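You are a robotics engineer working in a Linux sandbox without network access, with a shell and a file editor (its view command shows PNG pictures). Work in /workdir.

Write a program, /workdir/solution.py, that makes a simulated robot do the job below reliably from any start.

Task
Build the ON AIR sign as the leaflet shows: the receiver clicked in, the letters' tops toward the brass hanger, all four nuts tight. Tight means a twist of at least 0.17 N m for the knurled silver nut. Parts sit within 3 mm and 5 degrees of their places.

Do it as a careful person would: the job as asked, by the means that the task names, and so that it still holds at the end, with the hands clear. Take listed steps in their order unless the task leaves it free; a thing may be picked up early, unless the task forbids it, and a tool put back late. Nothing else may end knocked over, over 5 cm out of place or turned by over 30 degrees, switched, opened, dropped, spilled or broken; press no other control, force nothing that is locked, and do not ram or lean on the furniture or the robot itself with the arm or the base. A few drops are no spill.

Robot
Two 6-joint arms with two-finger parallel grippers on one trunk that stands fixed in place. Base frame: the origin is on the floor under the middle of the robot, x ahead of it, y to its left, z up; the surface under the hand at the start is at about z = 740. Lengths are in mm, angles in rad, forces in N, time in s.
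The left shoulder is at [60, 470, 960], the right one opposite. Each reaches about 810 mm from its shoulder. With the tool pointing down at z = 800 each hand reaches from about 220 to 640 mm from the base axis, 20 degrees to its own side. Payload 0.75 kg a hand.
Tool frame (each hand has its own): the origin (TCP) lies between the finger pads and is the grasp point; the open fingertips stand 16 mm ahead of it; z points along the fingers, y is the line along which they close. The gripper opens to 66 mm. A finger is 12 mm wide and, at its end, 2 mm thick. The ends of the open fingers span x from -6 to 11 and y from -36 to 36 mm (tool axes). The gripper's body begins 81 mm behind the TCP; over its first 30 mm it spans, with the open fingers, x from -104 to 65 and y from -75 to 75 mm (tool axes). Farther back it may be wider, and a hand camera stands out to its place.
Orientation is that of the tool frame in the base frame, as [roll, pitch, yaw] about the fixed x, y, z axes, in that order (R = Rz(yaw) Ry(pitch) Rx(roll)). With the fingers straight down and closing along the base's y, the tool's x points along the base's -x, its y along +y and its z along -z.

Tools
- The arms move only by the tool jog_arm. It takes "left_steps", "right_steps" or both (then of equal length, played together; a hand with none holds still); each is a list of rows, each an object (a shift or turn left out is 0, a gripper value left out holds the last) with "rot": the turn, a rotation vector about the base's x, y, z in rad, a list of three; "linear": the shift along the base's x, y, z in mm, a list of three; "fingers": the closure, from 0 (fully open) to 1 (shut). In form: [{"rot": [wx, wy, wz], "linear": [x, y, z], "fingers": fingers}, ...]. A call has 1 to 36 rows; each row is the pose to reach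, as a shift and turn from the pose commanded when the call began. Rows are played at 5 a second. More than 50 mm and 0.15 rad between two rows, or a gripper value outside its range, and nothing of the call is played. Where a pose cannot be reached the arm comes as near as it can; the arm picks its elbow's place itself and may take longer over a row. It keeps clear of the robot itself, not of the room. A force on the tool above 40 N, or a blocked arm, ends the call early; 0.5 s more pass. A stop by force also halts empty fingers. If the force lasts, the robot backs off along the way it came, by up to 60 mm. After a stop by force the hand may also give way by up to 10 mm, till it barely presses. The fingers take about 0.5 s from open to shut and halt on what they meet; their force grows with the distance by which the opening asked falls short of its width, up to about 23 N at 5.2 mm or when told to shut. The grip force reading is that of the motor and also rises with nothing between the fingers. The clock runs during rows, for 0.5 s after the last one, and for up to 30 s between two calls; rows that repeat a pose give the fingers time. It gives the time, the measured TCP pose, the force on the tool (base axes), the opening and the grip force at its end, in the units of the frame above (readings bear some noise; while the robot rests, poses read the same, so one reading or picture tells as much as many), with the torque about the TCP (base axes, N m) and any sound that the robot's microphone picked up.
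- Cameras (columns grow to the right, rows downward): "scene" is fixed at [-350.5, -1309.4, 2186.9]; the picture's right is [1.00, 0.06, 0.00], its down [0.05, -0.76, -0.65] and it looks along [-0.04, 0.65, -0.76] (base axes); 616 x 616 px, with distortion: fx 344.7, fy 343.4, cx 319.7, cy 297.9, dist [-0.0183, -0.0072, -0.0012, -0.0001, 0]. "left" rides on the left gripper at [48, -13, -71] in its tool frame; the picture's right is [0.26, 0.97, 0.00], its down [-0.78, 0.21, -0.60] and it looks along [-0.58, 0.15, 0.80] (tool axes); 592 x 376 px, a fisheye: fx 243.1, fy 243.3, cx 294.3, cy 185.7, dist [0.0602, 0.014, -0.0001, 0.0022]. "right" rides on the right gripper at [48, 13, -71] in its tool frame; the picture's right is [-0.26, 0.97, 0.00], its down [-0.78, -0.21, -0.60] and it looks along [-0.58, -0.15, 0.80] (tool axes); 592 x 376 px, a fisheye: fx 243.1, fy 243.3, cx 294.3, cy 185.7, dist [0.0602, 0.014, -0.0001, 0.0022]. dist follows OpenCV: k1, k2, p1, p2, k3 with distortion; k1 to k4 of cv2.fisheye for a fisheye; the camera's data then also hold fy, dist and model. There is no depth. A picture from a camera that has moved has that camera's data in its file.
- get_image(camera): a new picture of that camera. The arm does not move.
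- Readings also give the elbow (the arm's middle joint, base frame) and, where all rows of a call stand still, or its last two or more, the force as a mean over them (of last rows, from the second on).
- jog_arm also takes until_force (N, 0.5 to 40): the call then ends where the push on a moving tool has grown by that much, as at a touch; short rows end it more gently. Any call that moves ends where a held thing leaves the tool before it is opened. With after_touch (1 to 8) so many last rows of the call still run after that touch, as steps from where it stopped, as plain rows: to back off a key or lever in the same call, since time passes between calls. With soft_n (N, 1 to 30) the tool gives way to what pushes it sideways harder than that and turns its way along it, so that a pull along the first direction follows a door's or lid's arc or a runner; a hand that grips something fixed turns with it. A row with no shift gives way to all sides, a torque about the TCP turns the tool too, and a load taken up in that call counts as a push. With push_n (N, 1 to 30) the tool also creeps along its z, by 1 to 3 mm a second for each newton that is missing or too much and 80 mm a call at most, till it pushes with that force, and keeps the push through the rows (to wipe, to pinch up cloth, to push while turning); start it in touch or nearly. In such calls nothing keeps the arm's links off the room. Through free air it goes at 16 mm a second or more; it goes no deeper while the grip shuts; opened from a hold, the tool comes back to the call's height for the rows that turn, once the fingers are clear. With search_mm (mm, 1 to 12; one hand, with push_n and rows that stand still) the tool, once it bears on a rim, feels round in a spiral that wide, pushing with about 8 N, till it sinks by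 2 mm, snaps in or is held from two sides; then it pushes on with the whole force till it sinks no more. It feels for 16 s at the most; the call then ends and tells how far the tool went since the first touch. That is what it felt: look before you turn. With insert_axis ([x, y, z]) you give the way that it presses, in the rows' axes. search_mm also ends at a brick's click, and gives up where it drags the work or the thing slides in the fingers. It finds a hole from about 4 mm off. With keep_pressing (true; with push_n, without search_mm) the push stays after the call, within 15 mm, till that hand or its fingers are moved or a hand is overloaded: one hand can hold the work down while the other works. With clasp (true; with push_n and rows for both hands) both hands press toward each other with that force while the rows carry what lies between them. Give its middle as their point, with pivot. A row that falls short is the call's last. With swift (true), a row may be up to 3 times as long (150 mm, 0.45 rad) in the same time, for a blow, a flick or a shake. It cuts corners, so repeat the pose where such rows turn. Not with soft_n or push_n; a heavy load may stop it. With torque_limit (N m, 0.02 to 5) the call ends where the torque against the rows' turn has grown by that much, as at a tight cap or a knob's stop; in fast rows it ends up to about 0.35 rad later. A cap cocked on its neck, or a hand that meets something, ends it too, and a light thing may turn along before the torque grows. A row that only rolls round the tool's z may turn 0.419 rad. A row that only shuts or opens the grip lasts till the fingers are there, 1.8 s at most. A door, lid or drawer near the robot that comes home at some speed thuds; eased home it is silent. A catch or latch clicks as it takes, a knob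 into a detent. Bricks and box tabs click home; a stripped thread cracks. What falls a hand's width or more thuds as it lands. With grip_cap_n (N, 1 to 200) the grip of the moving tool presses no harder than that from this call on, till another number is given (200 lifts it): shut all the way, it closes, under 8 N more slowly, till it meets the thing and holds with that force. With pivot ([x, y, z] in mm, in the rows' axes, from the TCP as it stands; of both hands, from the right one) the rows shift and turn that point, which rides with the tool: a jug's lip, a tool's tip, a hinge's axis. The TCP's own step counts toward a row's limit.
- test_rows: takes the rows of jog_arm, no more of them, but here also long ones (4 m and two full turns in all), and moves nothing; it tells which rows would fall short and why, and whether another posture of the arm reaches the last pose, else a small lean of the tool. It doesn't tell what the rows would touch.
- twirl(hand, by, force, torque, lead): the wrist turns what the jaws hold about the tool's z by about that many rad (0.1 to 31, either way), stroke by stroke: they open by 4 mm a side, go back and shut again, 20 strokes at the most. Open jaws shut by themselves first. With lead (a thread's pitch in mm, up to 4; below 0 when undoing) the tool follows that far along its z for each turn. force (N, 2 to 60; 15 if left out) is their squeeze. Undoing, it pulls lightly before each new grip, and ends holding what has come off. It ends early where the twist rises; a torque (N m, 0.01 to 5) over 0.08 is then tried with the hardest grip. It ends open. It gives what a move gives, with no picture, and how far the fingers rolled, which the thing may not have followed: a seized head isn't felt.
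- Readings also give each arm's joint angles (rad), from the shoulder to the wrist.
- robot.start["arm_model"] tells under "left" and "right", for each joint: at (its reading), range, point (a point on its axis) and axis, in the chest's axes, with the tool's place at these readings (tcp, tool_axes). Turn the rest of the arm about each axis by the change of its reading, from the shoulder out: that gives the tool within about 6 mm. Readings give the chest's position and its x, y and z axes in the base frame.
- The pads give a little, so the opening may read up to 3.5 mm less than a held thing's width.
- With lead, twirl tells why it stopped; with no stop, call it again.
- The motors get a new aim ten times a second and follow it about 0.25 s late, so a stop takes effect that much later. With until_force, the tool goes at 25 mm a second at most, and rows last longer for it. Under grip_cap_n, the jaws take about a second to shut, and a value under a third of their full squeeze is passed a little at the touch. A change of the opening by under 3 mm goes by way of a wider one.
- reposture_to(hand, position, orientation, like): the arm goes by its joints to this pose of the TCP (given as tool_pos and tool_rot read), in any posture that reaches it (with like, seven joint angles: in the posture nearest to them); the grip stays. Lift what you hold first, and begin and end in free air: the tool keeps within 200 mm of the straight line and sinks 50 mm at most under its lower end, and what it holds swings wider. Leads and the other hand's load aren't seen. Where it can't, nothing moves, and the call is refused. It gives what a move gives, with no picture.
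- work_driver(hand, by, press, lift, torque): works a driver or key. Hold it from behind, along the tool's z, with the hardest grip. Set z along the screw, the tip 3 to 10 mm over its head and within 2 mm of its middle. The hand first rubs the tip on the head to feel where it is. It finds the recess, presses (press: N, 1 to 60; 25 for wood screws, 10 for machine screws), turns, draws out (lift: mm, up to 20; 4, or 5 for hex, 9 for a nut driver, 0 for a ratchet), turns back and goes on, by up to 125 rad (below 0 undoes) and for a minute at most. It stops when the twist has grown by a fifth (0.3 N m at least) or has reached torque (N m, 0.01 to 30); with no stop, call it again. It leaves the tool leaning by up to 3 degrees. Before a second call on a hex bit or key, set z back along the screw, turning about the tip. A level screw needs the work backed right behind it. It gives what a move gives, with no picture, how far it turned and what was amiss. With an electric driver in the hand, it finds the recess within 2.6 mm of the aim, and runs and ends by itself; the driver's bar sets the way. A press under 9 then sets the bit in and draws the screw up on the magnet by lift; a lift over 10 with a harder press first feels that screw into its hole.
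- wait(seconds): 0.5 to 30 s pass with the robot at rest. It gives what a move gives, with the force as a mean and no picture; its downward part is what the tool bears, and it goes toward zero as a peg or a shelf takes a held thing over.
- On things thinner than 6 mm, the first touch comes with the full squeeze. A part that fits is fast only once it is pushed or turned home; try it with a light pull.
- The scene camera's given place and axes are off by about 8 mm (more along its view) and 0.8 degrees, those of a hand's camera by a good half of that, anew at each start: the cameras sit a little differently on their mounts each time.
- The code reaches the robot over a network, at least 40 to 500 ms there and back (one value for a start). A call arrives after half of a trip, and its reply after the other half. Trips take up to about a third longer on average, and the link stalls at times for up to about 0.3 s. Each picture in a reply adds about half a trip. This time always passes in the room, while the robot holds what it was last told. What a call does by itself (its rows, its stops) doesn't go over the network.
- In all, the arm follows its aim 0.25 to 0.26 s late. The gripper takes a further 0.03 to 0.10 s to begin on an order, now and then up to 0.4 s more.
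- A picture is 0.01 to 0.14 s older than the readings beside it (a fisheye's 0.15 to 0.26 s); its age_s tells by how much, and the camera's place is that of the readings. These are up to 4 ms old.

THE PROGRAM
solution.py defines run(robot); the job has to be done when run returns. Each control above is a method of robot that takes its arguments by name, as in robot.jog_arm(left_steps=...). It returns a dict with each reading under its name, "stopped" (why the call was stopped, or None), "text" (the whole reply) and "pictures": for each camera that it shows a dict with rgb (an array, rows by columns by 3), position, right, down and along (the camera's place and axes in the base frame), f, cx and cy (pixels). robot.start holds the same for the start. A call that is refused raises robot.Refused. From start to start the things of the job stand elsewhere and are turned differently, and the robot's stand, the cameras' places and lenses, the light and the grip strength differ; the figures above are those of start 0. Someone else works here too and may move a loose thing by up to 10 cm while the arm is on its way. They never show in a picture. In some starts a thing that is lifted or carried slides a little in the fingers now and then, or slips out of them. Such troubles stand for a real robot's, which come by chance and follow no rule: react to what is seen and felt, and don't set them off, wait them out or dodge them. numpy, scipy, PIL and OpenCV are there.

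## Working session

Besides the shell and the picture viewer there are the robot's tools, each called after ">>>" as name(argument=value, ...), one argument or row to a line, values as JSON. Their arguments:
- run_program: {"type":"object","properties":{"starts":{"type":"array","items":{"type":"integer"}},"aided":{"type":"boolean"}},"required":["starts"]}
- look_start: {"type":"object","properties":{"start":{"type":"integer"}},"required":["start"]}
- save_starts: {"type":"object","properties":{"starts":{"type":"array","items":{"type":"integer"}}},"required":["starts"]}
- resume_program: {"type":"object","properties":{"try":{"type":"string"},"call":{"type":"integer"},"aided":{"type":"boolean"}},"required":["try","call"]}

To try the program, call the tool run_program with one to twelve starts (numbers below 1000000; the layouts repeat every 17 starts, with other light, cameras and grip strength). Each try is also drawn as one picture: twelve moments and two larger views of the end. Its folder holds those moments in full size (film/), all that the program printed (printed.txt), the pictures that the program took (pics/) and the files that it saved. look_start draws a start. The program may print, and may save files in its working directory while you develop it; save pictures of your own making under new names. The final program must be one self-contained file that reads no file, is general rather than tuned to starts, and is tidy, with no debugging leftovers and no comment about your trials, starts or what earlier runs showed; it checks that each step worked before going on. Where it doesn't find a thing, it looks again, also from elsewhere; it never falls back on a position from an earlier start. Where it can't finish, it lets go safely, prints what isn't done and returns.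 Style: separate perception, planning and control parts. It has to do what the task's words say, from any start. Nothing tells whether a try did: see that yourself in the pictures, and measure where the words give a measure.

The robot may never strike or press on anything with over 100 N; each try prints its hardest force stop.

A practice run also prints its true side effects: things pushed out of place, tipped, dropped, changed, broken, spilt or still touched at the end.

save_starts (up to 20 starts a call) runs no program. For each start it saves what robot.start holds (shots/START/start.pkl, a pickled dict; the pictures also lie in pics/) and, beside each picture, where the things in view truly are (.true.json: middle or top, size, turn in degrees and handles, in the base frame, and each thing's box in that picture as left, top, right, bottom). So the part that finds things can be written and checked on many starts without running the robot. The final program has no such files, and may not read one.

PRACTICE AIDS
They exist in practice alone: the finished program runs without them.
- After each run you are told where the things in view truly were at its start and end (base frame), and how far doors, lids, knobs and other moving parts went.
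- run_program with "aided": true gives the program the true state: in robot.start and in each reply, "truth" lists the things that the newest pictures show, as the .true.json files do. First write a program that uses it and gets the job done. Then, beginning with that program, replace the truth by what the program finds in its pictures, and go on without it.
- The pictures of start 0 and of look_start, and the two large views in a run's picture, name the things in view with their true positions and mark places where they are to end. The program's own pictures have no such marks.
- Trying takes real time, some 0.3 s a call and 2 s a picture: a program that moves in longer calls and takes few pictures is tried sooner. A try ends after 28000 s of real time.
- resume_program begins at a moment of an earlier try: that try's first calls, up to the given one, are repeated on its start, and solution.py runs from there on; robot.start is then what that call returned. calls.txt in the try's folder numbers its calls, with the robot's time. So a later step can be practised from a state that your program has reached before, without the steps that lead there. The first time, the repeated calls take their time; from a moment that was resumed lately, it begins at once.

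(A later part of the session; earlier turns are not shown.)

```bash
cd /workdir && cat src/g_plan.py
```

```text
# =====================================================================================
# Planning
# =====================================================================================

def corners(a, half, centre=(0, 0)):
    signs = np.array([(1, 1), (-1, 1), (-1, -1), (1, -1)])
    return carry(a, np.c_[centre + signs * half, np.zeros(4)])


def board_corners(board):
    return np.vstack([corners(board, PANEL), corners(board, *HANGER)])


GRID_POINTS = np.stack(np.meshgrid(*[np.arange(BENCH[0][i], BENCH[1][i], GRID) for i in (0, 1)]), -1)


def cells(points):
    cell = np.round((np.asarray(points)[..., :2] - BENCH[0]) / GRID).astype(np.int32)
    return np.clip(cell, 0, np.subtract(GRID_POINTS.shape[1::-1], 1)).astype(np.int32)


def value_at(grid, points):
    cell = cells(points)
    return grid[cell[..., 1], cell[..., 0]]


def hull_mask(points):
    return cv2.fillConvexPoly(np.zeros(GRID_POINTS.shape[:2], np.uint8), cv2.convexHull(cells(points)), 1) > 0


def disc_mask(xy, radius):
    return norm(GRID_POINTS - xy, axis=2) < radius


def distance_to(mask):
    return GRID * cv2.distanceTransform((~mask).astype(np.uint8), cv2.DIST_L2, 5)


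class Relief:
    """The height of whatever stands on the table, on a grid."""

    def __init__(self, scene, board, without=()):
        self.height = np.full(GRID_POINTS.shape[:2], TABLE, np.float32)
        self._widened = {}
        for rest, (half, centre) in itertools.product(scene.rests.values(), REST_BARS):
            self._box(rest, half, centre)
        for thing in scene.parts + list(scene.panels.values()):
            if thing not in without:
                self._add(thing.kind, thing.pose)
        if board is not None:
            self._add("board", board)
            for kind, stud in scene.fitted:
                self._add(kind, board @ seat_pose(kind, stud))

    def _box(self, a, half, centre=(0, 0), above=0.0):
        inside = hull_mask(corners(a, half, centre))
        slope = -a[:2, 2] / a[2, 2]
        top = a[2, 3] + above + (GRID_POINTS[inside] - a[:2, 3]) @ slope
        self.height[inside] = np.maximum(self.height[inside], top)

    def _disc(self, centre, radius):
        inside = hull_mask(edge_circle(centre, radius, ANY, 16)[:, :3])
        self.height[inside] = np.maximum(self.height[inside], centre[2])

    def _add(self, kind, a):
        if kind in ROUND:
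            self._disc(a[:3, 3], RADIUS[kind])
        elif kind == "receiver":
            self._box(a, RECEIVER)
        elif kind == "frame":
            for sign in (-1, 1):
                self._box(a, (PANEL[0], 14), (0, 61 * sign))
                self._box(a, (14, PANEL[1]), (86 * sign, 0))
        elif kind == "plate":
            self._box(a, PANEL)
            self._box(a, (62, 55), above=13)
        else:
            self._box(a, PANEL)
            self._box(a, *HANGER)
            for stud in STUDS:
                self._disc(carry(a, np.r_[stud, STUD_HEIGHT]), STUD_RADIUS)

    def clearance(self, points, margin):
        """How far the lowest of these points lies above what is within `margin` of it."""
        if margin not in self._widened:
            size = 2 * int(round(margin / GRID)) + 1
            self._widened[margin] = cv2.dilate(self.height, cv2.getStructuringElement(cv2.MORPH_ELLIPSE, (size, size)))
        return float((points[:, 2] - value_at(self._widened[margin], points)).min())


@functools.lru_cache(maxsize=None)
def gripper_points(gap):
    points = []
    for side, hull in itertools.product((-1, 1), FINGER_HULLS[:2]):
        ends = np.array(hull, float)
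        ends[:, 1] = side * (ends[:, 1] + gap / 2)
        points += [np.linspace(a, b, int(norm(a - b) / 4) + 2) for a, b in itertools.combinations(ends, 2)]
    for low, high in GRIPPER_BOXES:
        grid = np.stack(np.meshgrid(*[np.linspace(a, b, int((b - a) / 9) + 2) for a, b in zip(low, high)]), -1)
        points.append(grid.reshape(-1, 3))
    return np.vstack(points)


def load_points(load):
    """Points on the underside of a held thing, in the tool's axes."""
    if load.kind in PANELS:
        flat = [(x, y, -SHEET) for x in np.linspace(-100, 100, 21) for y in np.linspace(-75, 75, 16)]
        return carry(load.pose, flat)
    foot = -HEIGHT[load.kind] * UP
    return carry(load.pose, np.vstack([edge_circle(foot, RADIUS[load.kind], ANY, 16)[:, :3], foot]))


def pinch(xy, tips, yaw, lean=0.0, along=2.5):
    """The tool's pose with the pads' point `along` over xy and the fingertips' lowest corner at height `tips`."""
    height = tips + (FINGERTIP - 10) * np.cos(lean) + 6.5 * np.sin(lean)
    return tool_pose([xy[0], xy[1], height], yaw, lean) @ pose([-along, 0, -10.0])


@dataclass
class Grasp:
    """`grip` is the tool's pose in the axes of the thing."""
    hand: str
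    grip: np.ndarray
    width: float
    opening: float
    cost: float = 0.0


# The frame is taken by the middle of a long bar, the plate by the letter I: (grip, width, opening).
PANEL_GRIPS = {"frame": [(pinch((0, 61 * side), -9.8, yaw, lean), 28.0, 46.0)
                         for side in (-1, 1) for yaw in (0, np.pi) for lean in (0, 0.25, 0.5)],
               "plate": [(pinch((0, -12), 2.0, yaw, lean), 2 * LETTER_RADIUS, 18.0)
                         for yaw in (np.pi / 2, -np.pi / 2) for lean in (0, 0.2, 0.4, 0.58)]}


def cheapest(options):
    """Of (cost, choice) pairs, the choice with the least finite cost, or None."""
    cost, choice = min(options, key=lambda option: option[0], default=(np.inf, None))
    return choice if np.isfinite(cost) else None


class Planner:
    """Chooses grasps, places and paths."""

    EASY_REACH, FULL_REACH = 520.0, 590.0
    LEANS = (0.0, 0.15, 0.3, 0.45, 0.58, 0.68, 0.76)
    YAWS = np.arange(24) * np.pi / 12
    # Where upright pads take a part: along the tool's x, and the fingertips' height over the part's foot.
    PINCH = {"long": (2.5, 10.0), "short": (2.5, 3.5), "nut": (0.2, 3.0), "receiver": (2.5, 8.0)}

    def __init__(self, calibration, scene):
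        self.calibration, self.scene = calibration, scene

    def relief(self, *without):
        return Relief(self.scene, self.calibration.board(), without)

    def distance(self, hand, xy):
        return norm(np.asarray(xy)[..., :2] - self.calibration.kinematics[hand].shoulder[:2], axis=-1)

    def nearer_hand(self, xy):
        return min(HANDS, key=lambda hand: self.distance(hand, xy))

    def strain(self, hand, tool, rises=(0.0, 80.0)):
        """How awkward a pose is for an arm, also when raised by each of `rises`; infinite where out of reach."""
        kinematics, worst = self.calibration.kinematics[hand], 0.0
        for rise in rises:
            stretch = norm(tool[:3, 3] + rise * UP - kinematics.HAND * tool[:3, 2] - kinematics.shoulder)
            if stretch > self.FULL_REACH + (6 if rise else 0):
                return np.inf
            q = self.calibration.joints(hand, raised(tool, rise))
            if not kinematics.allows(q):
                return np.inf
            worst = max(worst, (max(0.0, stretch - self.EASY_REACH) / 45) ** 2 + 0.08 * q[5] ** 2 + q[3] ** 2)
        return worst

    @staticmethod
    def crowding(relief, tool, opening):
        """0 where the open gripper has ample room in this pose, infinite where it has none."""
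        points = carry(tool, gripper_points(round(opening)))
        for margin, cost in ((12, 0.0), (8, 0.7), (4, 2.5), (2, 6.0)):
            if relief.clearance(points, margin) > 0.3:
                return cost
        return np.inf

    def _grasp(self, hand, thing, tool, width, relief):
        cost, room = self.strain(hand, tool), 0
        if np.isfinite(cost):
            crowding, room = min((self.crowding(relief, tool, min(width + room, OPEN)) + extra, room)
                                 for room, extra in ((18, 0), (11, 1)))
            cost += crowding
        return cost, Grasp(hand, inverse(thing) @ tool, width, min(width + room, OPEN), cost)

    def part_grasp(self, hand, part, lean, relief):
        """The best way to take a small part from the table with this hand and lean, or None."""
        if part.kind == "receiver":
            ways = [(yaw_of(part.pose) + k * np.pi / 2, 2 * RECEIVER[1 - k % 2]) for k in range(0, 4, 1 if lean else 2)]
        else:
            ways = [(yaw, 2 * RADIUS[part.kind]) for yaw in self.YAWS]
        along, tips = self.PINCH[part.kind] if lean == 0 else (2.5, 3.0 + 0.5 * (HEIGHT[part.kind] - 14))
        tips += part.pose[2, 3] - HEIGHT[part.kind]
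        return cheapest(self._grasp(hand, part.pose, pinch(part.xy, tips, yaw, lean, along), width, relief)
                        for yaw, width in ways)

    def panel_grasps(self, panel):
        """All ways to take a panel where it lies. The frame is gripped no deeper than there is room under it."""
        grasps, relief = [], self.relief(panel)
        for grip, width, opening in PANEL_GRIPS[panel.kind]:
            lift = max(0.0, 0.8 - relief.clearance(carry(panel.pose @ grip, gripper_points(round(opening))), 2))
            for hand in HANDS:
                cost = self.strain(hand, panel.pose @ grip) + 12 * lean_of(grip) + lift / 3
                if lift < (6.5 if panel.kind == "frame" else 2) and np.isfinite(cost):
                    grasps.append(Grasp(hand, raised(grip, lift), width, opening, cost))
        return grasps

    def grasp_towards(self, kind, grasps, place):
        """Of a panel's grasps, the one that best suits this place too (the frame goes either way round), or None."""
        places = [place, place @ pose(axes=rot_z(np.pi))][:2 if kind == "frame" else 1]
        costs = [grasp.cost + min(self.strain(grasp.hand, a @ grasp.grip, (0, 45)) for a in places) for grasp in grasps]
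        return cheapest((cost, replace(grasp, cost=cost)) for cost, grasp in zip(costs, grasps))

    def panel_grasp(self, panel):
        """The grasp by which a panel can be both taken and fitted, or None."""
        return self.grasp_towards(panel.kind, self.panel_grasps(panel), self.calibration.board() @ seat_pose(panel.kind))

    def board_grasp(self, goal):
        """A hold on the socket's walls, or on the fitted plate, by which the board can be slid to the goal; or None."""
        board, relief, options = self.calibration.board(), self.relief(), []
        if self.scene.has("plate"):
            for hand, (grip, width, opening) in itertools.product(HANDS, PANEL_GRIPS["plate"]):
                grip = seat_pose("plate") @ grip
                options.append((self.strain(hand, board @ grip), Grasp(hand, grip, width, opening)))
        else:
            for hand, lean, k in itertools.product(HANDS, self.LEANS, range(4)):
                tool = board @ pinch(SOCKET_AT, 1.0, k * np.pi / 2, lean)
                cost, grasp = self._grasp(hand, board, tool, 2 * SOCKET_OUTER[1 - k % 2], relief)
                options.append((cost + 0.5 * (k % 2), grasp))
        return cheapest((cost + self.strain(grasp.hand, goal @ grasp.grip) + 6 * lean_of(grasp.grip), grasp)
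                        for cost, grasp in options)

    def reaches(self, board):
        """How far each stud, and the socket, lies from the nearer shoulder."""
        places = carry(board, np.c_[np.vstack([STUDS, SOCKET_AT]), np.zeros(5)])
        return np.min([self.distance(hand, places) for hand in HANDS], axis=0)

    def board_in_reach(self, reach):
        board = self.calibration.board()
        return self.reaches(board).max() < reach and board_corners(board)[:, 0].min() > TABLE_EDGE - 25

    def site_cost(self, board, panel_grasps):
        """How awkward it is to build the sign with the board here."""
        reach, brink = self.reaches(board), board_corners(board)[:, 0].min() - TABLE_EDGE
        if reach.max() > 562 or brink < 10:
            return np.inf
        grasps = [self.grasp_towards(kind, ways, board @ seat_pose(kind)) for kind, ways in panel_grasps.items()]
        return (((np.maximum(reach[:4] - 490, 0) / 45) ** 2).sum() + max(0, 35 - brink) / 20
                + sum(grasp.cost if grasp else 20 for grasp in grasps))

    def sweep(self, goal):
        """The part of the table that the board passes over on its way to the goal."""
        board = self.calibration.board()
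        return hull_mask(np.vstack([board_corners(blend(board, goal, share)) for share in np.linspace(0, 1, 5)]))

    def in_the_way(self, sweep):
        room = distance_to(sweep & ~hull_mask(board_corners(self.calibration.board())))
        return [part for part in self.scene.parts if value_at(room, part.xy) < RADIUS[part.kind] + 13]

    def site(self):
        """Where both arms together reach all of the sign from above, and the board can be slid to; or None."""
        board = self.calibration.board()
        fixtures = Relief(self.scene, None, self.scene.parts).height > TABLE
        blocked = (distance_to(fixtures) < 7) & (distance_to(hull_mask(board_corners(board))) > 3)
        goals = [level_pose((x, y), board[2, 3], yaw_of(board) + turn) for x in range(290, 400, 12)
                 for y in range(-60, 61, 20) for turn in np.radians([0, -12, 12, -25, 25, -42, 42])]
        options, panel_grasps = [], {kind: self.panel_grasps(panel) for kind, panel in self.scene.panels.items()}
        for goal in goals:
            cost = self.site_cost(goal, panel_grasps)
            if np.isfinite(cost) and not (blocked & self.sweep(goal)).any():
                turn = abs(step_between(board, goal)[5])
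                options.append((cost + 1.2 * len(self.in_the_way(self.sweep(goal))) + 1.5 * turn, goal))
        options.sort(key=lambda option: option[0])
        return next((goal for _, goal in options[:40:3] if self.board_grasp(goal)), None)

    def hands_for(self, kind, stud):
        """The hands that reach a part's place from above."""
        xy = carry(self.calibration.board(), seat_pose(kind, stud)[:3, 3])
        return [hand for hand in HANDS if self.distance(hand, xy) < 555] or [self.nearer_hand(xy)]

    def next_part(self, kind, studs):
        """The easiest (part, grasp, stud) that one upright hand can see through, or None."""
        options = []
        for part in self.scene.loose(kind):
            relief = self.relief(part)
            grasps = {hand: self.part_grasp(hand, part, 0.0, relief) for hand in HANDS}
            for stud in studs:
                xy = carry(self.calibration.board(), seat_pose(kind, stud)[:3, 3])
                options += [(grasps[hand].cost + self.distance(hand, xy) / 100 + 3 * self.scene.misses_at(part.xy),
                             (part, grasps[hand], stud)) for hand in self.hands_for(kind, stud) if grasps[hand]]
        return cheapest(options)

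    def hindrances(self, part):
        """The things without one of which this part could be taken, the nearest first."""
        others = [thing for thing in self.scene.parts + list(self.scene.panels.values()) if thing is not part]
        for thing in sorted(others, key=lambda thing: norm(thing.xy - part.xy)):
            relief = self.relief(part, thing)
            if norm(thing.xy - part.xy) < 250 and any(self.part_grasp(hand, part, lean, relief)
                                                      for hand in HANDS for lean in self.LEANS):
                yield thing

    def taker(self, part):
        """The hand on whose side parts of this kind are scarcer."""
        others = [self.nearer_hand(other.xy) for other in self.scene.loose(part.kind) if other is not part]
        return min(HANDS, key=lambda hand: (others.count(hand), self.distance(hand, part.xy)))

    def panel_aside(self, panel, keep_free):
        """A grasp and a better place for a panel, on its rest or on the table, away from `keep_free`; or None."""
        relief, kind, rest = self.relief(panel), panel.kind, self.scene.rests.get(panel.kind)
        room, grasps = distance_to(~self.scene.bare | (relief.height > TABLE)), self.panel_grasps(panel)
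        places = [level_pose((x, y), TABLE + SHEET, turn * np.pi / 4)
                  for x in range(290, 600, 30) for y in range(-480, 481, 30) for turn in range(8)]
        places = [a for a in places if value_at(room, load_points(Thing(kind, a))).min() > 10]
        if rest is not None:
            on_rest = [rest @ level_pose((x, y), SHEET, turn * np.pi / 2)
                       for x in (-25, 0, 25) for y in (-35, 0, 35) for turn in range(4)]
            places += [a for a in on_rest if relief.clearance(load_points(Thing(kind, a)), 6) > -1.5]
        options, seat = [], self.calibration.board() @ seat_pose(kind)
        for place in places:
            onward = min(self.strain(hand, place @ grip) + self.strain(hand, seat @ grip, (0, 45)) + 12 * lean_of(grip)
                         for hand in HANDS for grip, _, _ in PANEL_GRIPS[kind])
            covered = 0 if keep_free is None else hull_mask(corners(place, np.add(PANEL, 15)))[keep_free].mean()
            options += [(grasp.cost + self.strain(grasp.hand, place @ grasp.grip) + min(onward, 20) + 25 * covered,
                         (grasp, place)) for grasp in grasps]
        return cheapest(options)

    def transfer(self, part, taker, keep_free=None):
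        """A grasp, and a place for the part from which `taker` can fetch it (or nearer to that); or None."""
        relief = self.relief(part)
        room = distance_to(~self.scene.bare | (relief.height > TABLE))[::4, ::4] - RADIUS[part.kind]
        if keep_free is not None:
            room = np.minimum(room, distance_to(keep_free)[::4, ::4] - RADIUS[part.kind] - 6)
        spots, room = GRID_POINTS[::4, ::4][room > 14], room[room > 14]
        reach = self.distance(taker, spots)
        costs = (np.maximum(32 - room, 0) / 5 + np.maximum(reach - 510, 0) / 25 + 8 * (reach > 570)
                 + np.maximum(330 - reach, 0) / 25 + np.maximum(250 - spots[:, 0], 0) / 15 + norm(spots - part.xy, axis=1) / 300)
        costs[norm(spots - part.xy, axis=1) < 25] = np.inf
        options = []
        for hand, lean in itertools.product(HANDS, self.LEANS):
            grasp = self.part_grasp(hand, part, lean, relief)
            if grasp is None:
                continue
            beyond = np.maximum(self.distance(hand, spots) - 200 * np.sin(lean) - self.EASY_REACH, 0)
            ranked = np.argsort(costs + np.where(beyond < 62, (beyond / 45) ** 2, np.inf))[:24:4]
            for spot, yaw in itertools.product(ranked, self.YAWS[::2]):
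                place = level_pose(spots[spot], part.pose[2, 3], yaw)
                cost = grasp.cost + 4 * lean + costs[spot] + self.strain(hand, place @ grasp.grip)
                if np.isfinite(cost):
                    options.append((cost + self.crowding(relief, place @ grasp.grip, grasp.opening), (grasp, place)))
        return cheapest(options)

    def seat_for(self, hand, load, stud):
        """The held part's place on the board, turned to suit the arm and the camera; or None."""
        board, relief, options = self.calibration.board(), self.relief(), []
        for spin in self.YAWS if load.kind in ROUND else (0,) if load.kind == "plate" else (0, np.pi):
            seat = seat_pose(load.kind, stud) @ pose(axes=rot_z(spin))
            tool = seat @ inverse(load.pose)
            cost = self.strain(hand, board @ tool, (0, 45))
            if stud is not None and np.isfinite(cost):
                cost += 3 * norm(tool[:2, 0] + (0, np.sign(STUDS[stud][1])))
                cost += min(self.crowding(relief, board @ raised(tool, 6), 32), 8) / 2
                if load.kind == "nut":
                    room = self.calibration.kinematics[hand].roll_room(self.calibration.joints(hand, board @ tool))
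                    cost += 3 * np.maximum(np.subtract((2.0, 0.8), room), 0).sum()
            options.append((cost, seat))
        return cheapest(options)

    def reach_for(self, kind, stud, tips):
        """A hand, and its pose in the board's axes with the fingertips `tips` above a fitted part's top."""
        hand, part = self.hands_for(kind, stud)[0], inverse(pinch((0, 0), tips, 0.0, along=0.0))
        seat = self.seat_for(hand, Thing(kind, part), stud)
        return hand, None if seat is None else seat @ inverse(part)

    def viewpoint(self, xy, turn=0.0):
        """A hand and a pose from which its camera sees the table round this spot."""
        hand = self.nearer_hand(xy)
        shoulder, far = self.calibration.kinematics[hand].shoulder[:2], self.distance(hand, xy)
        outward = (xy - shoulder) / far
        heading = np.arctan2(outward[1], outward[0]) + turn
        offset = xy - 25 * np.array([np.cos(heading), np.sin(heading)]) - shoulder
        position = shoulder + offset / norm(offset) * np.clip(norm(offset), 240, 540)
        return hand, tool_pose([*position, 915], heading, 0.0 if far < 570 or turn else 0.2)

    def path(self, hand, start, goal, points, relief):
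        """Tool poses from start to goal: up, across above everything, and down. None where out of reach."""
        ends = [self.calibration.joints(hand, tool) for tool in (start, goal)]
        if any(q is None for q in ends):
            return None
        across = []
        for share in np.linspace(0, 1, 25):
            tool = self.calibration.tool(hand, ends[0] + share * (ends[1] - ends[0]))
            across.append(raised(tool, start[2, 3] + share * (goal[2, 3] - start[2, 3]) - tool[2, 3]))
        lowest = np.array([tool[2, 3] + 14 - relief.clearance(carry(tool, points), 16) for tool in across])
        if all(tool[2, 3] >= low for tool, low in zip(across, lowest)):
            return across
        level = max(lowest.max(), min(start[2, 3], goal[2, 3]))
        return [start] + [raised(tool, max(0.0, level - tool[2, 3])) for tool in across] + [goal]
```

```bash
cd /workdir && cat src/i_handling.py src/dev.py
```

```text
@dataclass(eq=False)
class Load(Thing):
    """A held thing: its pose in the tool's axes, how it was taken, and from where."""
    grasp: Grasp = None
    source: np.ndarray = None


class Handler:
    """Gets about, looks, takes things and puts them down."""

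    # The left hand's views of the table as (x, y, z, yaw, lean, opening); the right hand's are their mirror image.
    SURVEY = [(280, 400, 930, 0, -0.15, 66), (290, 230, 930, 0, -0.1, 66), (290, 60, 930, 0, -0.1, 66),
              (400, 40, 920, -0.9, 0, 66), (380, 100, 900, -0.2, 0.1, 33), (470, 70, 920, -0.5, 0.3, 66),
              (540, 230, 930, -0.2, 0.3, 66), (480, 230, 930, -1.4, 0.1, 66), (530, 400, 930, 0, 0.1, 66),
              (410, 400, 930, 0, 0, 66)]
    SIDE = {"left": 1, "right": -1}
    CLEAR_HEIGHT = 850.0

    def __init__(self, robot):
        self.calibration, self.scene = Calibration(), Scene()
        self.arms = Arms(robot, self.calibration)
        self.planner = Planner(self.calibration, self.scene)
        self.load = {hand: None for hand in HANDS}
        self.survey_shifts = itertools.cycle((0, 25, -15, 45))

    # ----- getting about and looking

    def travel(self, hand, goal, opening=None):
        other = HANDS[hand == "left"]
        if self.SIDE[other] * self.arms.tool(other)[1, 3] < 330 and self.SIDE[hand] * goal[1, 3] < 330:
            self.park(other)
        load = self.load[hand]
        points = gripper_points(round(max(self.arms.gap(hand), opening or 0)))
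        points = points if load is None else np.vstack([points, load_points(load)])
        path = self.planner.path(hand, self.arms.tool(hand), goal, points, self.planner.relief())
        if path is None:
            raise Trouble("a pose was out of reach")
        self.arms.follow(hand, path, 22.0 if load and load.kind in PANELS else 36.0, opening)

    def park(self, hand):
        self.travel(hand, tool_pose([280, 400 * self.SIDE[hand], 930], 0, -0.15), None if self.load[hand] else OPEN)

    def look_at(self, xy, turn):
        hand, tool = self.planner.viewpoint(xy, turn)
        self.travel(hand, tool, OPEN)
        return self.arms.look(hand)

    def look_again(self, xy):
        take_stock(self.scene, [self.look_at(xy, turn) for turn in (-0.8, 0.8)], self.calibration)

    def look_over_table(self):
        """Pictures of the whole table, each time from other places."""
        views, shift = [], next(self.survey_shifts)
        for hand, side in self.SIDE.items():
            for x, y, z, yaw, lean, opening in self.SURVEY:
                self.travel(hand, tool_pose([x - abs(shift), side * (y + shift), z], side * yaw, lean), opening)
                views.append(self.arms.look(hand))
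        return views

    def survey(self):
        """Calibrates the cameras and the arms, and finds out what lies where."""
        for hand in HANDS:
            self.park(hand)
        views = self.look_over_table()
        for hand in HANDS:
            own = [view for view in views if view.hand == hand]
            self.calibration.mount[hand] = fit_mount(own, self.arms.nominal_mount[hand])[0]
        views = [self.arms.prepare(view) for view in views]
        if not all(calibrate_on_board(views, self.calibration).values()):
            raise Trouble("the back board wasn't found")
        take_stock(self.scene, views, self.calibration)

    def sight(self, hand, insist=False):
        """The board as the hand's camera sees it now; the hand's load is measured in the same picture."""
        view = self.arms.look(hand)
        if self.load[hand]:
            self.check_load(hand, view)
        board = track_board(view, self.calibration, self.scene, self.load[hand])
        if board is None and insist:
            raise Trouble("the back board was no longer in its place")
        return self.calibration.board() if board is None else board

    def find_board(self):
        xy = self.calibration.board()[:2, 3]
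        view = self.look_at(xy, 0.0)
        if track_board(view, self.calibration, self.scene) is None:
            views = [view] + [self.look_at(xy, turn) for turn in (-0.8, 0.8)]
            if not find_board_again(views, self.calibration, self.scene) \
                    and not find_board_again(self.look_over_table(), self.calibration, self.scene):
                raise Trouble("the back board wasn't found")

    # ----- taking and putting down

    def refit(self, hand, thing, span):
        """Corrects a thing's pose by a new picture. Tells whether the thing was seen."""
        view = self.arms.look(hand)
        camera = self.calibration.camera(view)
        if thing.kind in PANELS:
            fit = refit_panel(view, camera, thing.kind, thing.pose, span)
            found = fit and fit.pose
        else:
            found = refit_part(view, camera, thing, span)
        if found is not None:
            thing.pose = found
        return found is not None

    def grips(self, grasp):
        return grasp.width - 4.5 < self.arms.gap(grasp.hand) < grasp.width + 1.5

    def close_on(self, grasp, kind):
        self.arms.set_opening(grasp.hand, 0)
        trace("grip", kind, self.arms.gap(grasp.hand), grasp.width)
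        if not self.grips(grasp):
            raise Trouble(f"the fingers missed the {NAMES[kind]}")

    def take(self, thing, grasp):
        hand, arms = grasp.hand, self.arms
        trace("TAKE", thing.kind, hand, thing.xy, "lean", lean_of(grasp.grip), "cost", float(grasp.cost))
        try:
            self.travel(hand, raised(thing.pose @ grasp.grip, 70), OPEN)
            self.refit(hand, thing, 12)
            arms.move(hand, raised(thing.pose @ grasp.grip, max(HEIGHT[thing.kind], 14) + 10), opening=grasp.opening)
            if not self.refit(hand, thing, 6):
                raise Trouble(f"the {NAMES[thing.kind]} was no longer in its place")
            arms.move(hand, thing.pose @ grasp.grip, 8)
            for _ in range(2):
                self.refit(hand, thing, 3)
                slack = Slack(0.7 if thing.kind == "nut" else 1.2, 1.2, 0.02, 0.03)
                if arms.settle(hand, thing.pose @ grasp.grip, slack, tries=2) == 0:
                    break
            self.close_on(grasp, thing.kind)
        except Trouble:
            self.scene.doubt(thing)
            raise
        self.load[hand] = Load(thing.kind, gripped(thing, arms.tool(hand), grasp.grip), grasp=grasp, source=thing.pose)
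        self.scene.remove(thing)
        if thing.kind in PANELS:
            self.scene.uncovered.append(thing.xy)
        arms.rise(hand, 40, 10)
        self.check_load(hand, arms.look(hand))

    def holds(self, hand):
        return self.arms.gap(hand) > self.load[hand].grasp.width - 4.5

    def check_load(self, hand, view):
        """Measures where the load sits between the fingers."""
        load = self.load[hand]
        if not self.holds(hand):
            raise Trouble(f"the {NAMES[load.kind]} slipped out of the fingers")
        held = measure_held(view, self.calibration.mount[hand], load.kind, load.pose)
        if held is not None:
            load.pose = held

    def put_down(self, hand, place):
        arms, load = self.arms, self.load[hand]
        self.travel(hand, raised(place, 25) @ inverse(load.pose))
        self.check_load(hand, arms.look(hand))
        arms.move(hand, raised(place, 3) @ inverse(load.pose), 8)
        arms.dip(hand, (arms.tool(hand) @ load.pose)[2, 3] - place[2, 3] + 3, carry(load.pose, -HEIGHT[load.kind] * UP))
        now = arms.tool(hand) @ load.pose
        trace("put", now[:3, 3] - place[:3, 3], np.degrees(lean_of(now)))
        thing = Thing(load.kind, level_pose(now[:2, 3], place[2, 3], yaw_of(now)))
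        arms.set_opening(hand, load.grasp.opening)
        self.load[hand] = None
        self.scene.add(thing)
        arms.rise(hand, 40)
        if not self.refit(hand, thing, 8):
            self.scene.remove(thing)
            self.scene.unsure.append(thing.xy)
            raise Trouble(f"the {NAMES[thing.kind]} didn't stay where it was put")

    def shift(self, thing, keep_free=None, taker=None):
        """Puts a thing somewhere handier, outside `keep_free`. Tells whether there was a way to."""
        if thing.kind in PANELS:
            plan = self.planner.panel_aside(thing, keep_free)
        else:
            plan = self.planner.transfer(thing, taker or self.planner.taker(thing), keep_free)
        if plan is not None:
            grasp, place = plan
            self.take(thing, grasp)
            self.put_down(grasp.hand, place)
        return plan is not None

    def withdraw(self, hand):
        """Lifts a hand straight up out of the work, with its load or else with loosened fingers."""
        arms, load = self.arms, self.load[hand]
        if load and not self.holds(hand):
            self.scene.unsure.append(arms.tool(hand)[:2, 3])
            self.load[hand] = load = None
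        if not load and arms.gap(hand) < OPEN - 4:
            arms.set_opening(hand, arms.gap(hand) + 8)
        height = min(self.CLEAR_HEIGHT - arms.tool(hand)[2, 3], 80)
        if height > 3:
            arms.rise(hand, height, 8 if load else 12)

    def free_hands(self):
        for hand in HANDS:
            self.withdraw(hand)
            if self.load[hand]:
                self.put_down(hand, self.load[hand].source)

    def recover(self):
        """After a setback: empties the hands and looks again at all that may have changed."""
        self.free_hands()
        if self.scene.bare is not None:
            self.find_board()
        while self.scene.unsure:
            self.look_again(self.scene.unsure.pop())




class Recorder:
    def __init__(self, robot):
        self.robot, self.start, self.Refused, self.log = robot, robot.start, robot.Refused, []

    def __getattr__(self, name):
        def call(**k):
            try:
                r = getattr(self.robot, name)(**k)
            except self.Refused as e:
                self.log.append((name, k, {'refused': str(e)})); raise
            self.log.append((name, k, r)); return r
        return call


_run, _init = run, Builder.__init__
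TRACE, SNAPS, RESUME = [], {}, None


def snapshot(b):
    import copy
    t = lambda x: x and (x.kind, x.pose, x.weight)
    s = b.scene
    return copy.deepcopy(dict(cal={k: v for k, v in vars(b.calibration).items() if k != 'kinematics'}, arms={k: v for k, v in vars(b.arms).items() if k in ('q', 'lag', 'axis', 'sounds', 'nominal_mount')},
        parts=[t(p) for p in s.parts], panels={k: t(p) for k, p in s.panels.items()}, load={k: t(p) for k, p in b.load.items()},
        held={k: p and (vars(p.grasp), p.source) for k, p in b.load.items()}, job=dict(sited=b.sited, searches=b.searches),
        scene={k: v for k, v in vars(s).items() if k not in ('parts', 'panels')}))


def restore(b, d):
    t = lambda x: x and Thing(*x)
    vars(b.calibration).update(d['cal']); vars(b.arms).update(d['arms']); vars(b.scene).update(d['scene']); vars(b).update(d['job'])
    b.scene.parts = [t(p) for p in d['parts']]; b.scene.panels = {k: t(p) for k, p in d['panels'].items()}
    b.load = {k: p and Load(*p, grasp=Grasp(**d['held'][k][0]), source=d['held'][k][1]) for k, p in d['load'].items()}


def _dev_init(self, robot):
    globals()['BUILDER'] = self
    if RESUME:
        import pickle, base64, zlib
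        fake = dict(position=[0, 0, 0], right=[1, 0, 0], down=[0, 1, 0], along=[0, 0, 1])
        robot.start = dict(robot.start, pictures={h: fake for h in HANDS})
    _init(self, robot)
    if RESUME: restore(self, pickle.loads(zlib.decompress(base64.b64decode(RESUME))))


Builder.__init__ = _dev_init


def run(robot):
    import pickle, traceback
    rec = Recorder(robot)
    globals()['REC'] = rec
    try:
        _run(rec)
    except Exception:
        trace('CRASH', traceback.format_exc()); raise
    finally:
        pickle.dump((rec.start, rec.log), open('log.pkl', 'wb')); pickle.dump(SNAPS, open('snaps.pkl', 'wb'))
        if TRACE: open('trace.txt', 'w').write('\n'.join(TRACE) + '\n')


def trace(*a):
    np.set_printoptions(precision=2, suppress=True, linewidth=220)
    TRACE.append('%d ' % len(REC.log) + ' '.join('%.2f' % x if isinstance(x, float) else str(x) for x in a))
    if a[0] in ('STEP', 'FIT', 'SNAP', 'SETBACK', 'TAKE'): SNAPS[len(REC.log)] = snapshot(BUILDER)


def said(r):
    import re
    return ' | '.join(l for l in r['text'].split('\n') if not re.match('(left|right)[_ ]|chest|t: ', l))


def trace_jog(arms, hand, options, reply):
    if reply["stopped"] or options or "heard" in reply["text"]:
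        trace("jog", hand, options, arms.tool(hand)[:3, 3], reply[hand + "_wrist_force"], arms.gap(hand), said(reply))


def trace_aim(b, hand, mouth, height, point, rounds):
    load, tool = b.load[hand], b.arms.tool(hand); M = mouths(load.kind)
    off = carry(tool @ load.pose, M) + height * b.arms.dip_line(hand, point) - carry(mouth, M)
    trace("aim", load.kind, rounds, "h %.1f" % height, (off @ tool[:3, :3] * [1, 1, -1]).ravel(), "yaw %.2f" % np.degrees(step_between(mouth, tool @ load.pose)[5]))



def trace_seated(b, hand, kind, stud):
    if kind in ROUND:
        view = b.arms.look(hand); seated_share(view, b.calibration.camera(view), b.calibration.board(), kind, stud)
```

```bash
cd /workdir && cat src/f_scene.py src/d_calib.py; cat t35.py
```

```text
# =====================================================================================
# Perception: the sign as built so far, and what the hands hold
# =====================================================================================

@dataclass
class Scene:
    """What lies where, and how far the sign has got. Its parts are (kind, stud) pairs; the stud may be None."""
    parts: list = field(default_factory=list)
    panels: dict = field(default_factory=dict)
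    rests: dict = field(default_factory=dict)
    bare: np.ndarray = None
    fitted: set = field(default_factory=set)
    fastened: set = field(default_factory=set)
    # Spots to look at again right away, spots that a panel used to cover, and spots where a grasp came to nothing.
    unsure: list = field(default_factory=list)
    uncovered: list = field(default_factory=list)
    misses: list = field(default_factory=list)

    def has(self, kind, stud=None):
        return (kind, stud) in self.fitted

    def misses_at(self, xy):
        return sum(norm(xy - spot) < 12 for spot in self.misses)

    def stack_height(self, stud):
        return max([0.0] + [SEAT[kind] for kind, at in self.fitted if at in (stud, None) and kind != "receiver"])

    def loose(self, kind):
        return [part for part in self.parts if part.kind == kind and self.misses_at(part.xy) < 3]

    def add(self, thing):
        if thing.kind in PANELS:
            self.panels[thing.kind] = thing
        else:
            self.parts.append(thing)

    def remove(self, thing):
        self.parts = [part for part in self.parts if part is not thing]
        self.panels.pop(thing.kind, None)

    def doubt(self, thing):
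        self.remove(thing)
        self.unsure.append(thing.xy)
        self.misses.append(thing.xy)


def lies_over(panel, xy, margin):
    return bool(np.all(np.abs(carry(inverse(panel), np.r_[xy, panel[2, 3]])[:2]) < np.add(PANEL, margin)))


def update_parts(scene, views, calibration):
    """Strikes off the parts that these views show to be gone, and adds the new ones."""
    def gone(part):
        face = carry(part.pose, edge_circle(np.zeros(3), 6.5, ANY, 12)[:, :3])
        return any(looks_bare(view, calibration.camera(view), face) > 0.9 for view in views
                   if norm(calibration.camera(view)[:3, 3] - part.pose[:3, 3]) < 330)

    covers = [calibration.board()] + [panel.pose for panel in scene.panels.values()]
    found = [part for part in spot_small_parts(views, calibration)
             if part.weight > 0.15 and not any(lies_over(cover, part.xy, -2) for cover in covers)]
    kept = [old for old in scene.parts if all(norm(old.xy - new.xy) > 17 for new in found) and not gone(old)]
    scene.parts = found + kept
    trace("parts", *["%s(%d,%d)%.1f" % (part.kind, *part.xy, part.weight) for part in scene.parts])


def map_bare_table(scene, views, calibration):
    """Marks where there is table with nothing on it but the board or small parts."""
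    likeness, points = mosaic(views, calibration, "table", TABLE, GRID)
    bare = np.nan_to_num(likeness) > 0.55
    bare |= np.all(np.abs(carry(inverse(calibration.board()), points)[..., :2]) < np.add(PANEL, (12, 28)), axis=2)
    for part in scene.parts:
        bare |= norm(points[..., :2] - part.xy, axis=2) < RADIUS[part.kind] + 14
    bare = cv2.morphologyEx(bare.astype(np.uint8), cv2.MORPH_CLOSE, np.ones((4, 4), np.uint8))
    bare = (bare > 0) & (points[..., 0] > TABLE_EDGE)
    scene.bare = bare if scene.bare is None else bare | scene.bare


def take_stock(scene, views, calibration):
    """Brings the scene up to date with these views."""
    for kind in PANELS:
        if kind not in scene.panels and not scene.has(kind):
            panel = spot_panel(views, calibration, kind)
            if panel is not None:
                scene.add(panel)
        if kind in scene.panels and scene.bare is None:
            rest = spot_rest(views, calibration, scene.panels[kind])
            if rest is not None:
                scene.rests[kind] = rest
    update_parts(scene, views, calibration)
    map_bare_table(scene, views, calibration)


def seat_pose(kind, stud=None):
    """A part's place on the board."""
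    xy = SOCKET_AT if kind == "receiver" else (0, 0) if stud is None else STUDS[stud]
    return level_pose(xy, SEAT[kind])


def sign_outline(eye, scene, load=None):
    """The board with what is on it, less what is hidden. `load` is a held thing with its pose in the board's axes."""
    things = [Thing(kind, seat_pose(kind, stud)) for kind, stud in scene.fitted if kind != "receiver"]
    things += [] if load is None else [load]
    edges = [board_outline(eye, scene.has("receiver"))]
    for stud, xy in enumerate(STUDS):
        if not scene.has("nut", stud):
            edges.append(stud_outline(eye, xy, scene.stack_height(stud)))
        if scene.has("short", stud):
            edges.append(foot_outline(eye, np.r_[xy, SEAT["frame"]], "short"))
    if scene.has("frame"):
        edges.append(lifted(fitted_frame_outline(eye - SEAT["frame"] * UP), SEAT["frame"]))
    edges = np.vstack(edges)
    for thing in things:
        edges = edges[~hides(thing.kind, thing.pose, eye, edges[:, :3])]
    if scene.has("plate"):
        letters = lifted(plate_outline(eye - SEAT["plate"] * UP)[::3], SEAT["plate"])
        if load is not None:
            letters = letters[~hides(load.kind, load.pose, eye, letters[:, :3])]
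        edges = np.vstack([edges, letters])
    return edges


def track_board(view, calibration, scene, load=None):
    """The board as this view shows it, which also refines the calibration; None if it isn't near its place."""
    camera, guess = calibration.camera(view), calibration.board()
    over = load and Thing(load.kind, inverse(guess) @ calibration.tool(view.hand, view.q) @ load.pose)
    outline = functools.partial(sign_outline, scene=scene, load=over)
    doubt = 2 * calibration.board_doubt(view) + spread(1.5, 0.1, 0.001, 0.015)
    play = 1.3 if scene.has("frame") else 0.8
    fit = fit_outline([(view, camera, outline)], guess, doubt, (5, 3, 2, 2), play)
    for span, turn in ((8, 0.06), (22, 0.2)):
        if fit.share < 0.72:
            start = slide_outline(view, camera, outline, guess, span, np.linspace(-turn, turn, 7))
            other = fit_outline([(view, camera, outline)], start, doubt, (5, 3, 2, 2), play)
            fit = other if other.agreeing > 1.1 * fit.agreeing and other.share > fit.share else fit
    change = step_between(guess, fit.pose)
    trace("board", view.hand, fit.shown, fit.share, change[:3], np.degrees(change[3:]))
    if fit.share < (0.5 if norm(change[:2]) < 4 else 0.62) or fit.agreeing < 25:
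        return guess if fit.shown < 40 else None
    seen = inverse(camera) @ fit.pose
    calibration.loosen_board(0.3 + max(0.0, norm(change[:2]) - 1), 0.003 + abs(change[5]))
    calibration.learn(view, fit)
    return calibration.camera(view) @ seen


def find_board_again(views, calibration, scene):
    """Looks for the board, by the topmost panel on it, all round its last place. Tells whether it was found."""
    last = calibration.board()
    kind, height = next((entry for entry in (("plate", SEAT["plate"] + LETTER_AXIS), ("frame", SEAT["frame"]))
                         if scene.has(entry[0])), ("board", 0.0))
    for spot in spot_flat_things(views, calibration, kind, last[2, 3] + height, 2, around(last[:2, 3], 260)):
        yaw = yaw_of(last) + wrapped(yaw_of(spot) - yaw_of(last), np.pi)
        calibration.set_board(level_pose(spot[:2, 3], 0, yaw), 6, 0.05)
        if sum(track_board(view, calibration, scene) is not None for view in views) > len(views) / 2:
            return True
    calibration.set_board(last, 6, 0.05)
    return False


def refit_part(view, camera, part, span):
    """A small part near where it was last seen, or None."""
    outline = OUTLINES[part.kind]
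    turns = np.linspace(-0.15, 0.15, 5) if part.kind == "receiver" else (0.0,)
    start = slide_outline(view, camera, outline, part.pose, span, turns)
    fit = fit_outline([(view, camera, outline)], start, spread(4, 0.7, 0.01, 0.1), (5, 3, 2))
    trace("part", part.kind, fit.shown, fit.share, step_between(part.pose, fit.pose)[:3])
    if fit.share < 0.55 or fit.agreeing < 15:
        return None
    return level_pose(fit.pose[:2, 3], part.pose[2, 3], yaw_of(fit.pose if part.kind == "receiver" else part.pose))


def gripped(thing, tool, grip):
    """A thing's pose in the tool's axes, once the closing fingers have centred it and squared it up."""
    held, planned = inverse(tool) @ thing.pose, inverse(grip)
    if thing.kind not in ROUND:
        held = pose(axes=rot_z(-rotvec(held[:3, :3] @ planned[:3, :3].T)[2])) @ held
    held[1, 3] = planned[1, 3]
    return held


def has_slid(kind, held, grip):
    """Whether a held thing has moved so far in the fingers that it had better be taken anew."""
    change = step_between(inverse(grip), held)
    shift, tilt = (3.0, 0.07) if kind == "nut" else (8.0, 0.2)
    return norm(change[:2]) > shift or norm(change[3:5]) > tilt


def measure_held(view, mount, kind, guess):
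    """A held thing's pose in the tool's axes, or None where it isn't seen there."""
    outline = functools.partial(held_round_outline, kind=kind) if kind in ROUND else OUTLINES[kind]
    shots = [(view, mount, outline)]
    if kind in PANELS:
        fit = fit_outline(shots, guess, spread(3, 3, 0.05, 0.03), (12, 8, 5, 3, 2, 2))
    else:
        fit = fit_outline(shots, guess, spread(2, 1.5, 0.08, 0.03), (8, 5, 3, 2))
        if norm(step_between(guess, fit.pose)[3:5]) < 0.04:
            fit = fit_outline(shots, guess, spread(2, 0.7, 0.0005, 0.03), (8, 5, 3, 2))
    if fit.share < 0.7:
        for tip in ((0, 0), (0.15, 0), (-0.15, 0), (0, 0.15), (0, -0.15)):
            start = slide_outline(view, mount, outline, guess @ pose(axes=rot([*tip, 0])), 8)
            other = fit_outline(shots, start, spread(4, 4, 0.12, 0.08), (10, 6, 4, 2, 2))
            fit = other if other.agreeing > 1.15 * fit.agreeing else fit
    change = step_between(guess, fit.pose)
    trace("held", kind, fit.shown, fit.share, fit.pose[:3, 3], change[:3], np.degrees(change[3:]))
    return fit.pose if fit.share > 0.5 else None


def seated_share(view, camera, board, kind, stud):
    """How much of a round part's outline the view shows in its place on the board."""
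    outline = functools.partial(held_round_outline, kind=kind)
    fit = fit_outline([(view, camera, outline)], board @ seat_pose(kind, stud), spread(0.5, 0.5, 0.003, 0.003), (3, 2))
    trace("seated", kind, stud, fit.shown, fit.share, step_between(board @ seat_pose(kind, stud), fit.pose)[:3])
    return fit.share


# =====================================================================================
# Perception: where the hands and the board truly are
# =====================================================================================

class Calibration:
    """A Kalman filter over each arm's errors (joint offsets, shoulder pose) and the board's place."""

    ARM = {"left": slice(0, 12), "right": slice(12, 24)}
    BOARD = slice(24, 27)
    ARM_DOUBT = np.array([0.015, 0.02, 0.02, 0.04, 0.04, 0.04, 2, 2, 4, 0.004, 0.004, 0.002])
    PICTURE_NOISE = spread(0.7, 0.7, 0.004, 0.004)

    def __init__(self):
        self.kinematics = {hand: Kinematics(hand) for hand in HANDS}
        self.mount = {}
        self.state = np.zeros(27)
        self.covariance = np.diag(np.r_[self.ARM_DOUBT, self.ARM_DOUBT, 1, 1, 1] ** 2)

    def _stand(self, hand, state):
        shoulder = pose(self.kinematics[hand].shoulder)
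        return stepped(shoulder, state[self.ARM[hand]][6:]) @ inverse(shoulder)

    def tool(self, hand, q, state=None):
        state = self.state if state is None else state
        return self._stand(hand, state) @ self.kinematics[hand].forward(q + state[self.ARM[hand]][:6])

    def joints(self, hand, tool):
        """The joint readings at which the tool truly has this pose, or None."""
        q = self.kinematics[hand].backward(inverse(self._stand(hand, self.state)) @ tool)
        return None if q is None else q - self.state[self.ARM[hand]][:6]

    def camera(self, view, state=None):
        return self.tool(view.hand, view.q, state) @ self.mount[view.hand]

    def board(self, state=None):
        x, y, yaw = (self.state if state is None else state)[self.BOARD]
        return level_pose((x, y), TABLE + HEIGHT["board"], yaw)

    def loosen_board(self, shift, yaw):
        self.covariance[self.BOARD, self.BOARD] += np.diag(np.square([shift, shift, yaw]))

    def set_board(self, board, shift, yaw):
        self.state[self.BOARD] = board[0, 3], board[1, 3], yaw_of(board)
        self.covariance[self.BOARD, :] = self.covariance[:, self.BOARD] = 0
        self.loosen_board(shift, yaw)

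    def _linearised(self, view, state):
        """The board in the view's camera, how that changes with the state, and the arm's own scatter."""
        def seen(at):
            return inverse(self.camera(view, at)) @ self.board(at)
        here, slope = seen(state), np.zeros((6, 27))
        for i in itertools.chain(range(27)[self.ARM[view.hand]], range(27)[self.BOARD]):
            slope[:, i] = step_between(here, seen(state + 1e-5 * np.eye(27)[i])) / 1e-5
        lever = adjoint(inverse(self.board(state)) @ self.tool(view.hand, view.q, state))
        return here, slope, lever @ self.PICTURE_NOISE @ lever.T

    def board_doubt(self, view):
        _, slope, noise = self._linearised(view, self.state)
        return slope @ self.covariance @ slope.T + noise

    def learn(self, view, fit):
        """Takes in a fit of the board that was made with the present state."""
        seen = inverse(self.camera(view)) @ fit.pose
        fit_noise = np.linalg.inv(fit.firmness / 6 + np.linalg.inv(spread(30, 30, 0.3, 0.3)))
        state = self.state
        for _ in range(2):
            here, slope, noise = self._linearised(view, state)
            miss = step_between(here, seen) + slope @ (state - self.state)
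            total = np.linalg.inv(slope @ self.covariance @ slope.T + noise + fit_noise)
            gain = self.covariance @ slope.T @ total
            state = self.state + gain @ miss
        self.state, self.covariance = state, self.covariance - gain @ slope @ self.covariance
        self.covariance = (self.covariance + self.covariance.T) / 2


from dv import *
import dv
def survey_of(run):
    if run.startswith('011'):
        C,sc,ld,view=snap(run,45); return C,sc,[view(i) for i in sorted(dv._VC[run]) if i<=42]
    st,V=loadviews(run); V=V[:20]; C=Calibration()
    for h in HANDS:
        C.mount[h]=fit_mount([v for v in V if v.hand==h],nominal(st,h))[0]
    for v in V: v.blind=v.lens.blind(C.mount[v.hand],v.gap); v.wood=table_colour(v,C.camera(v))
    calibrate_on_board(V,C); sc=Scene(); take_stock(sc,V,C); return C,sc,V
if __name__=='__main__':
    out={}; ims=[]
    for run in ['011_start102','011_start103','005_start2','011_start105','011_start106','011_start107','011_start108','011_start109','011_start110','005_start9','011_start112','011_start113','005_start12','005_start13','005_start15']:
        C,sc,V=survey_of(run); L,P=mosaic(V,C,'table',TABLE,GRID); w=np.nan_to_num(L)>0.55
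        rows=np.abs(P[:,0,1])<350; first=P[0,np.argmax(cv2.erode(w.astype(np.uint8),np.ones((1,5),np.uint8),anchor=(0,0),borderValue=0)[rows],axis=1),0]
        print(run,int(run.split('start')[1])%17,np.percentile(first,[5,25,50,75,95]),np.median(first[:100]),np.median(first[-100:]),flush=True)
        out[int(run.split('start')[1])%17]=(sc.bare,np.median(first),sc.rests); ims.append(sc.bare[::2,::2]*255.)
    pickle.dump(out,open('tmp/bare.pkl','wb')); grid(ims,cols=8)
```

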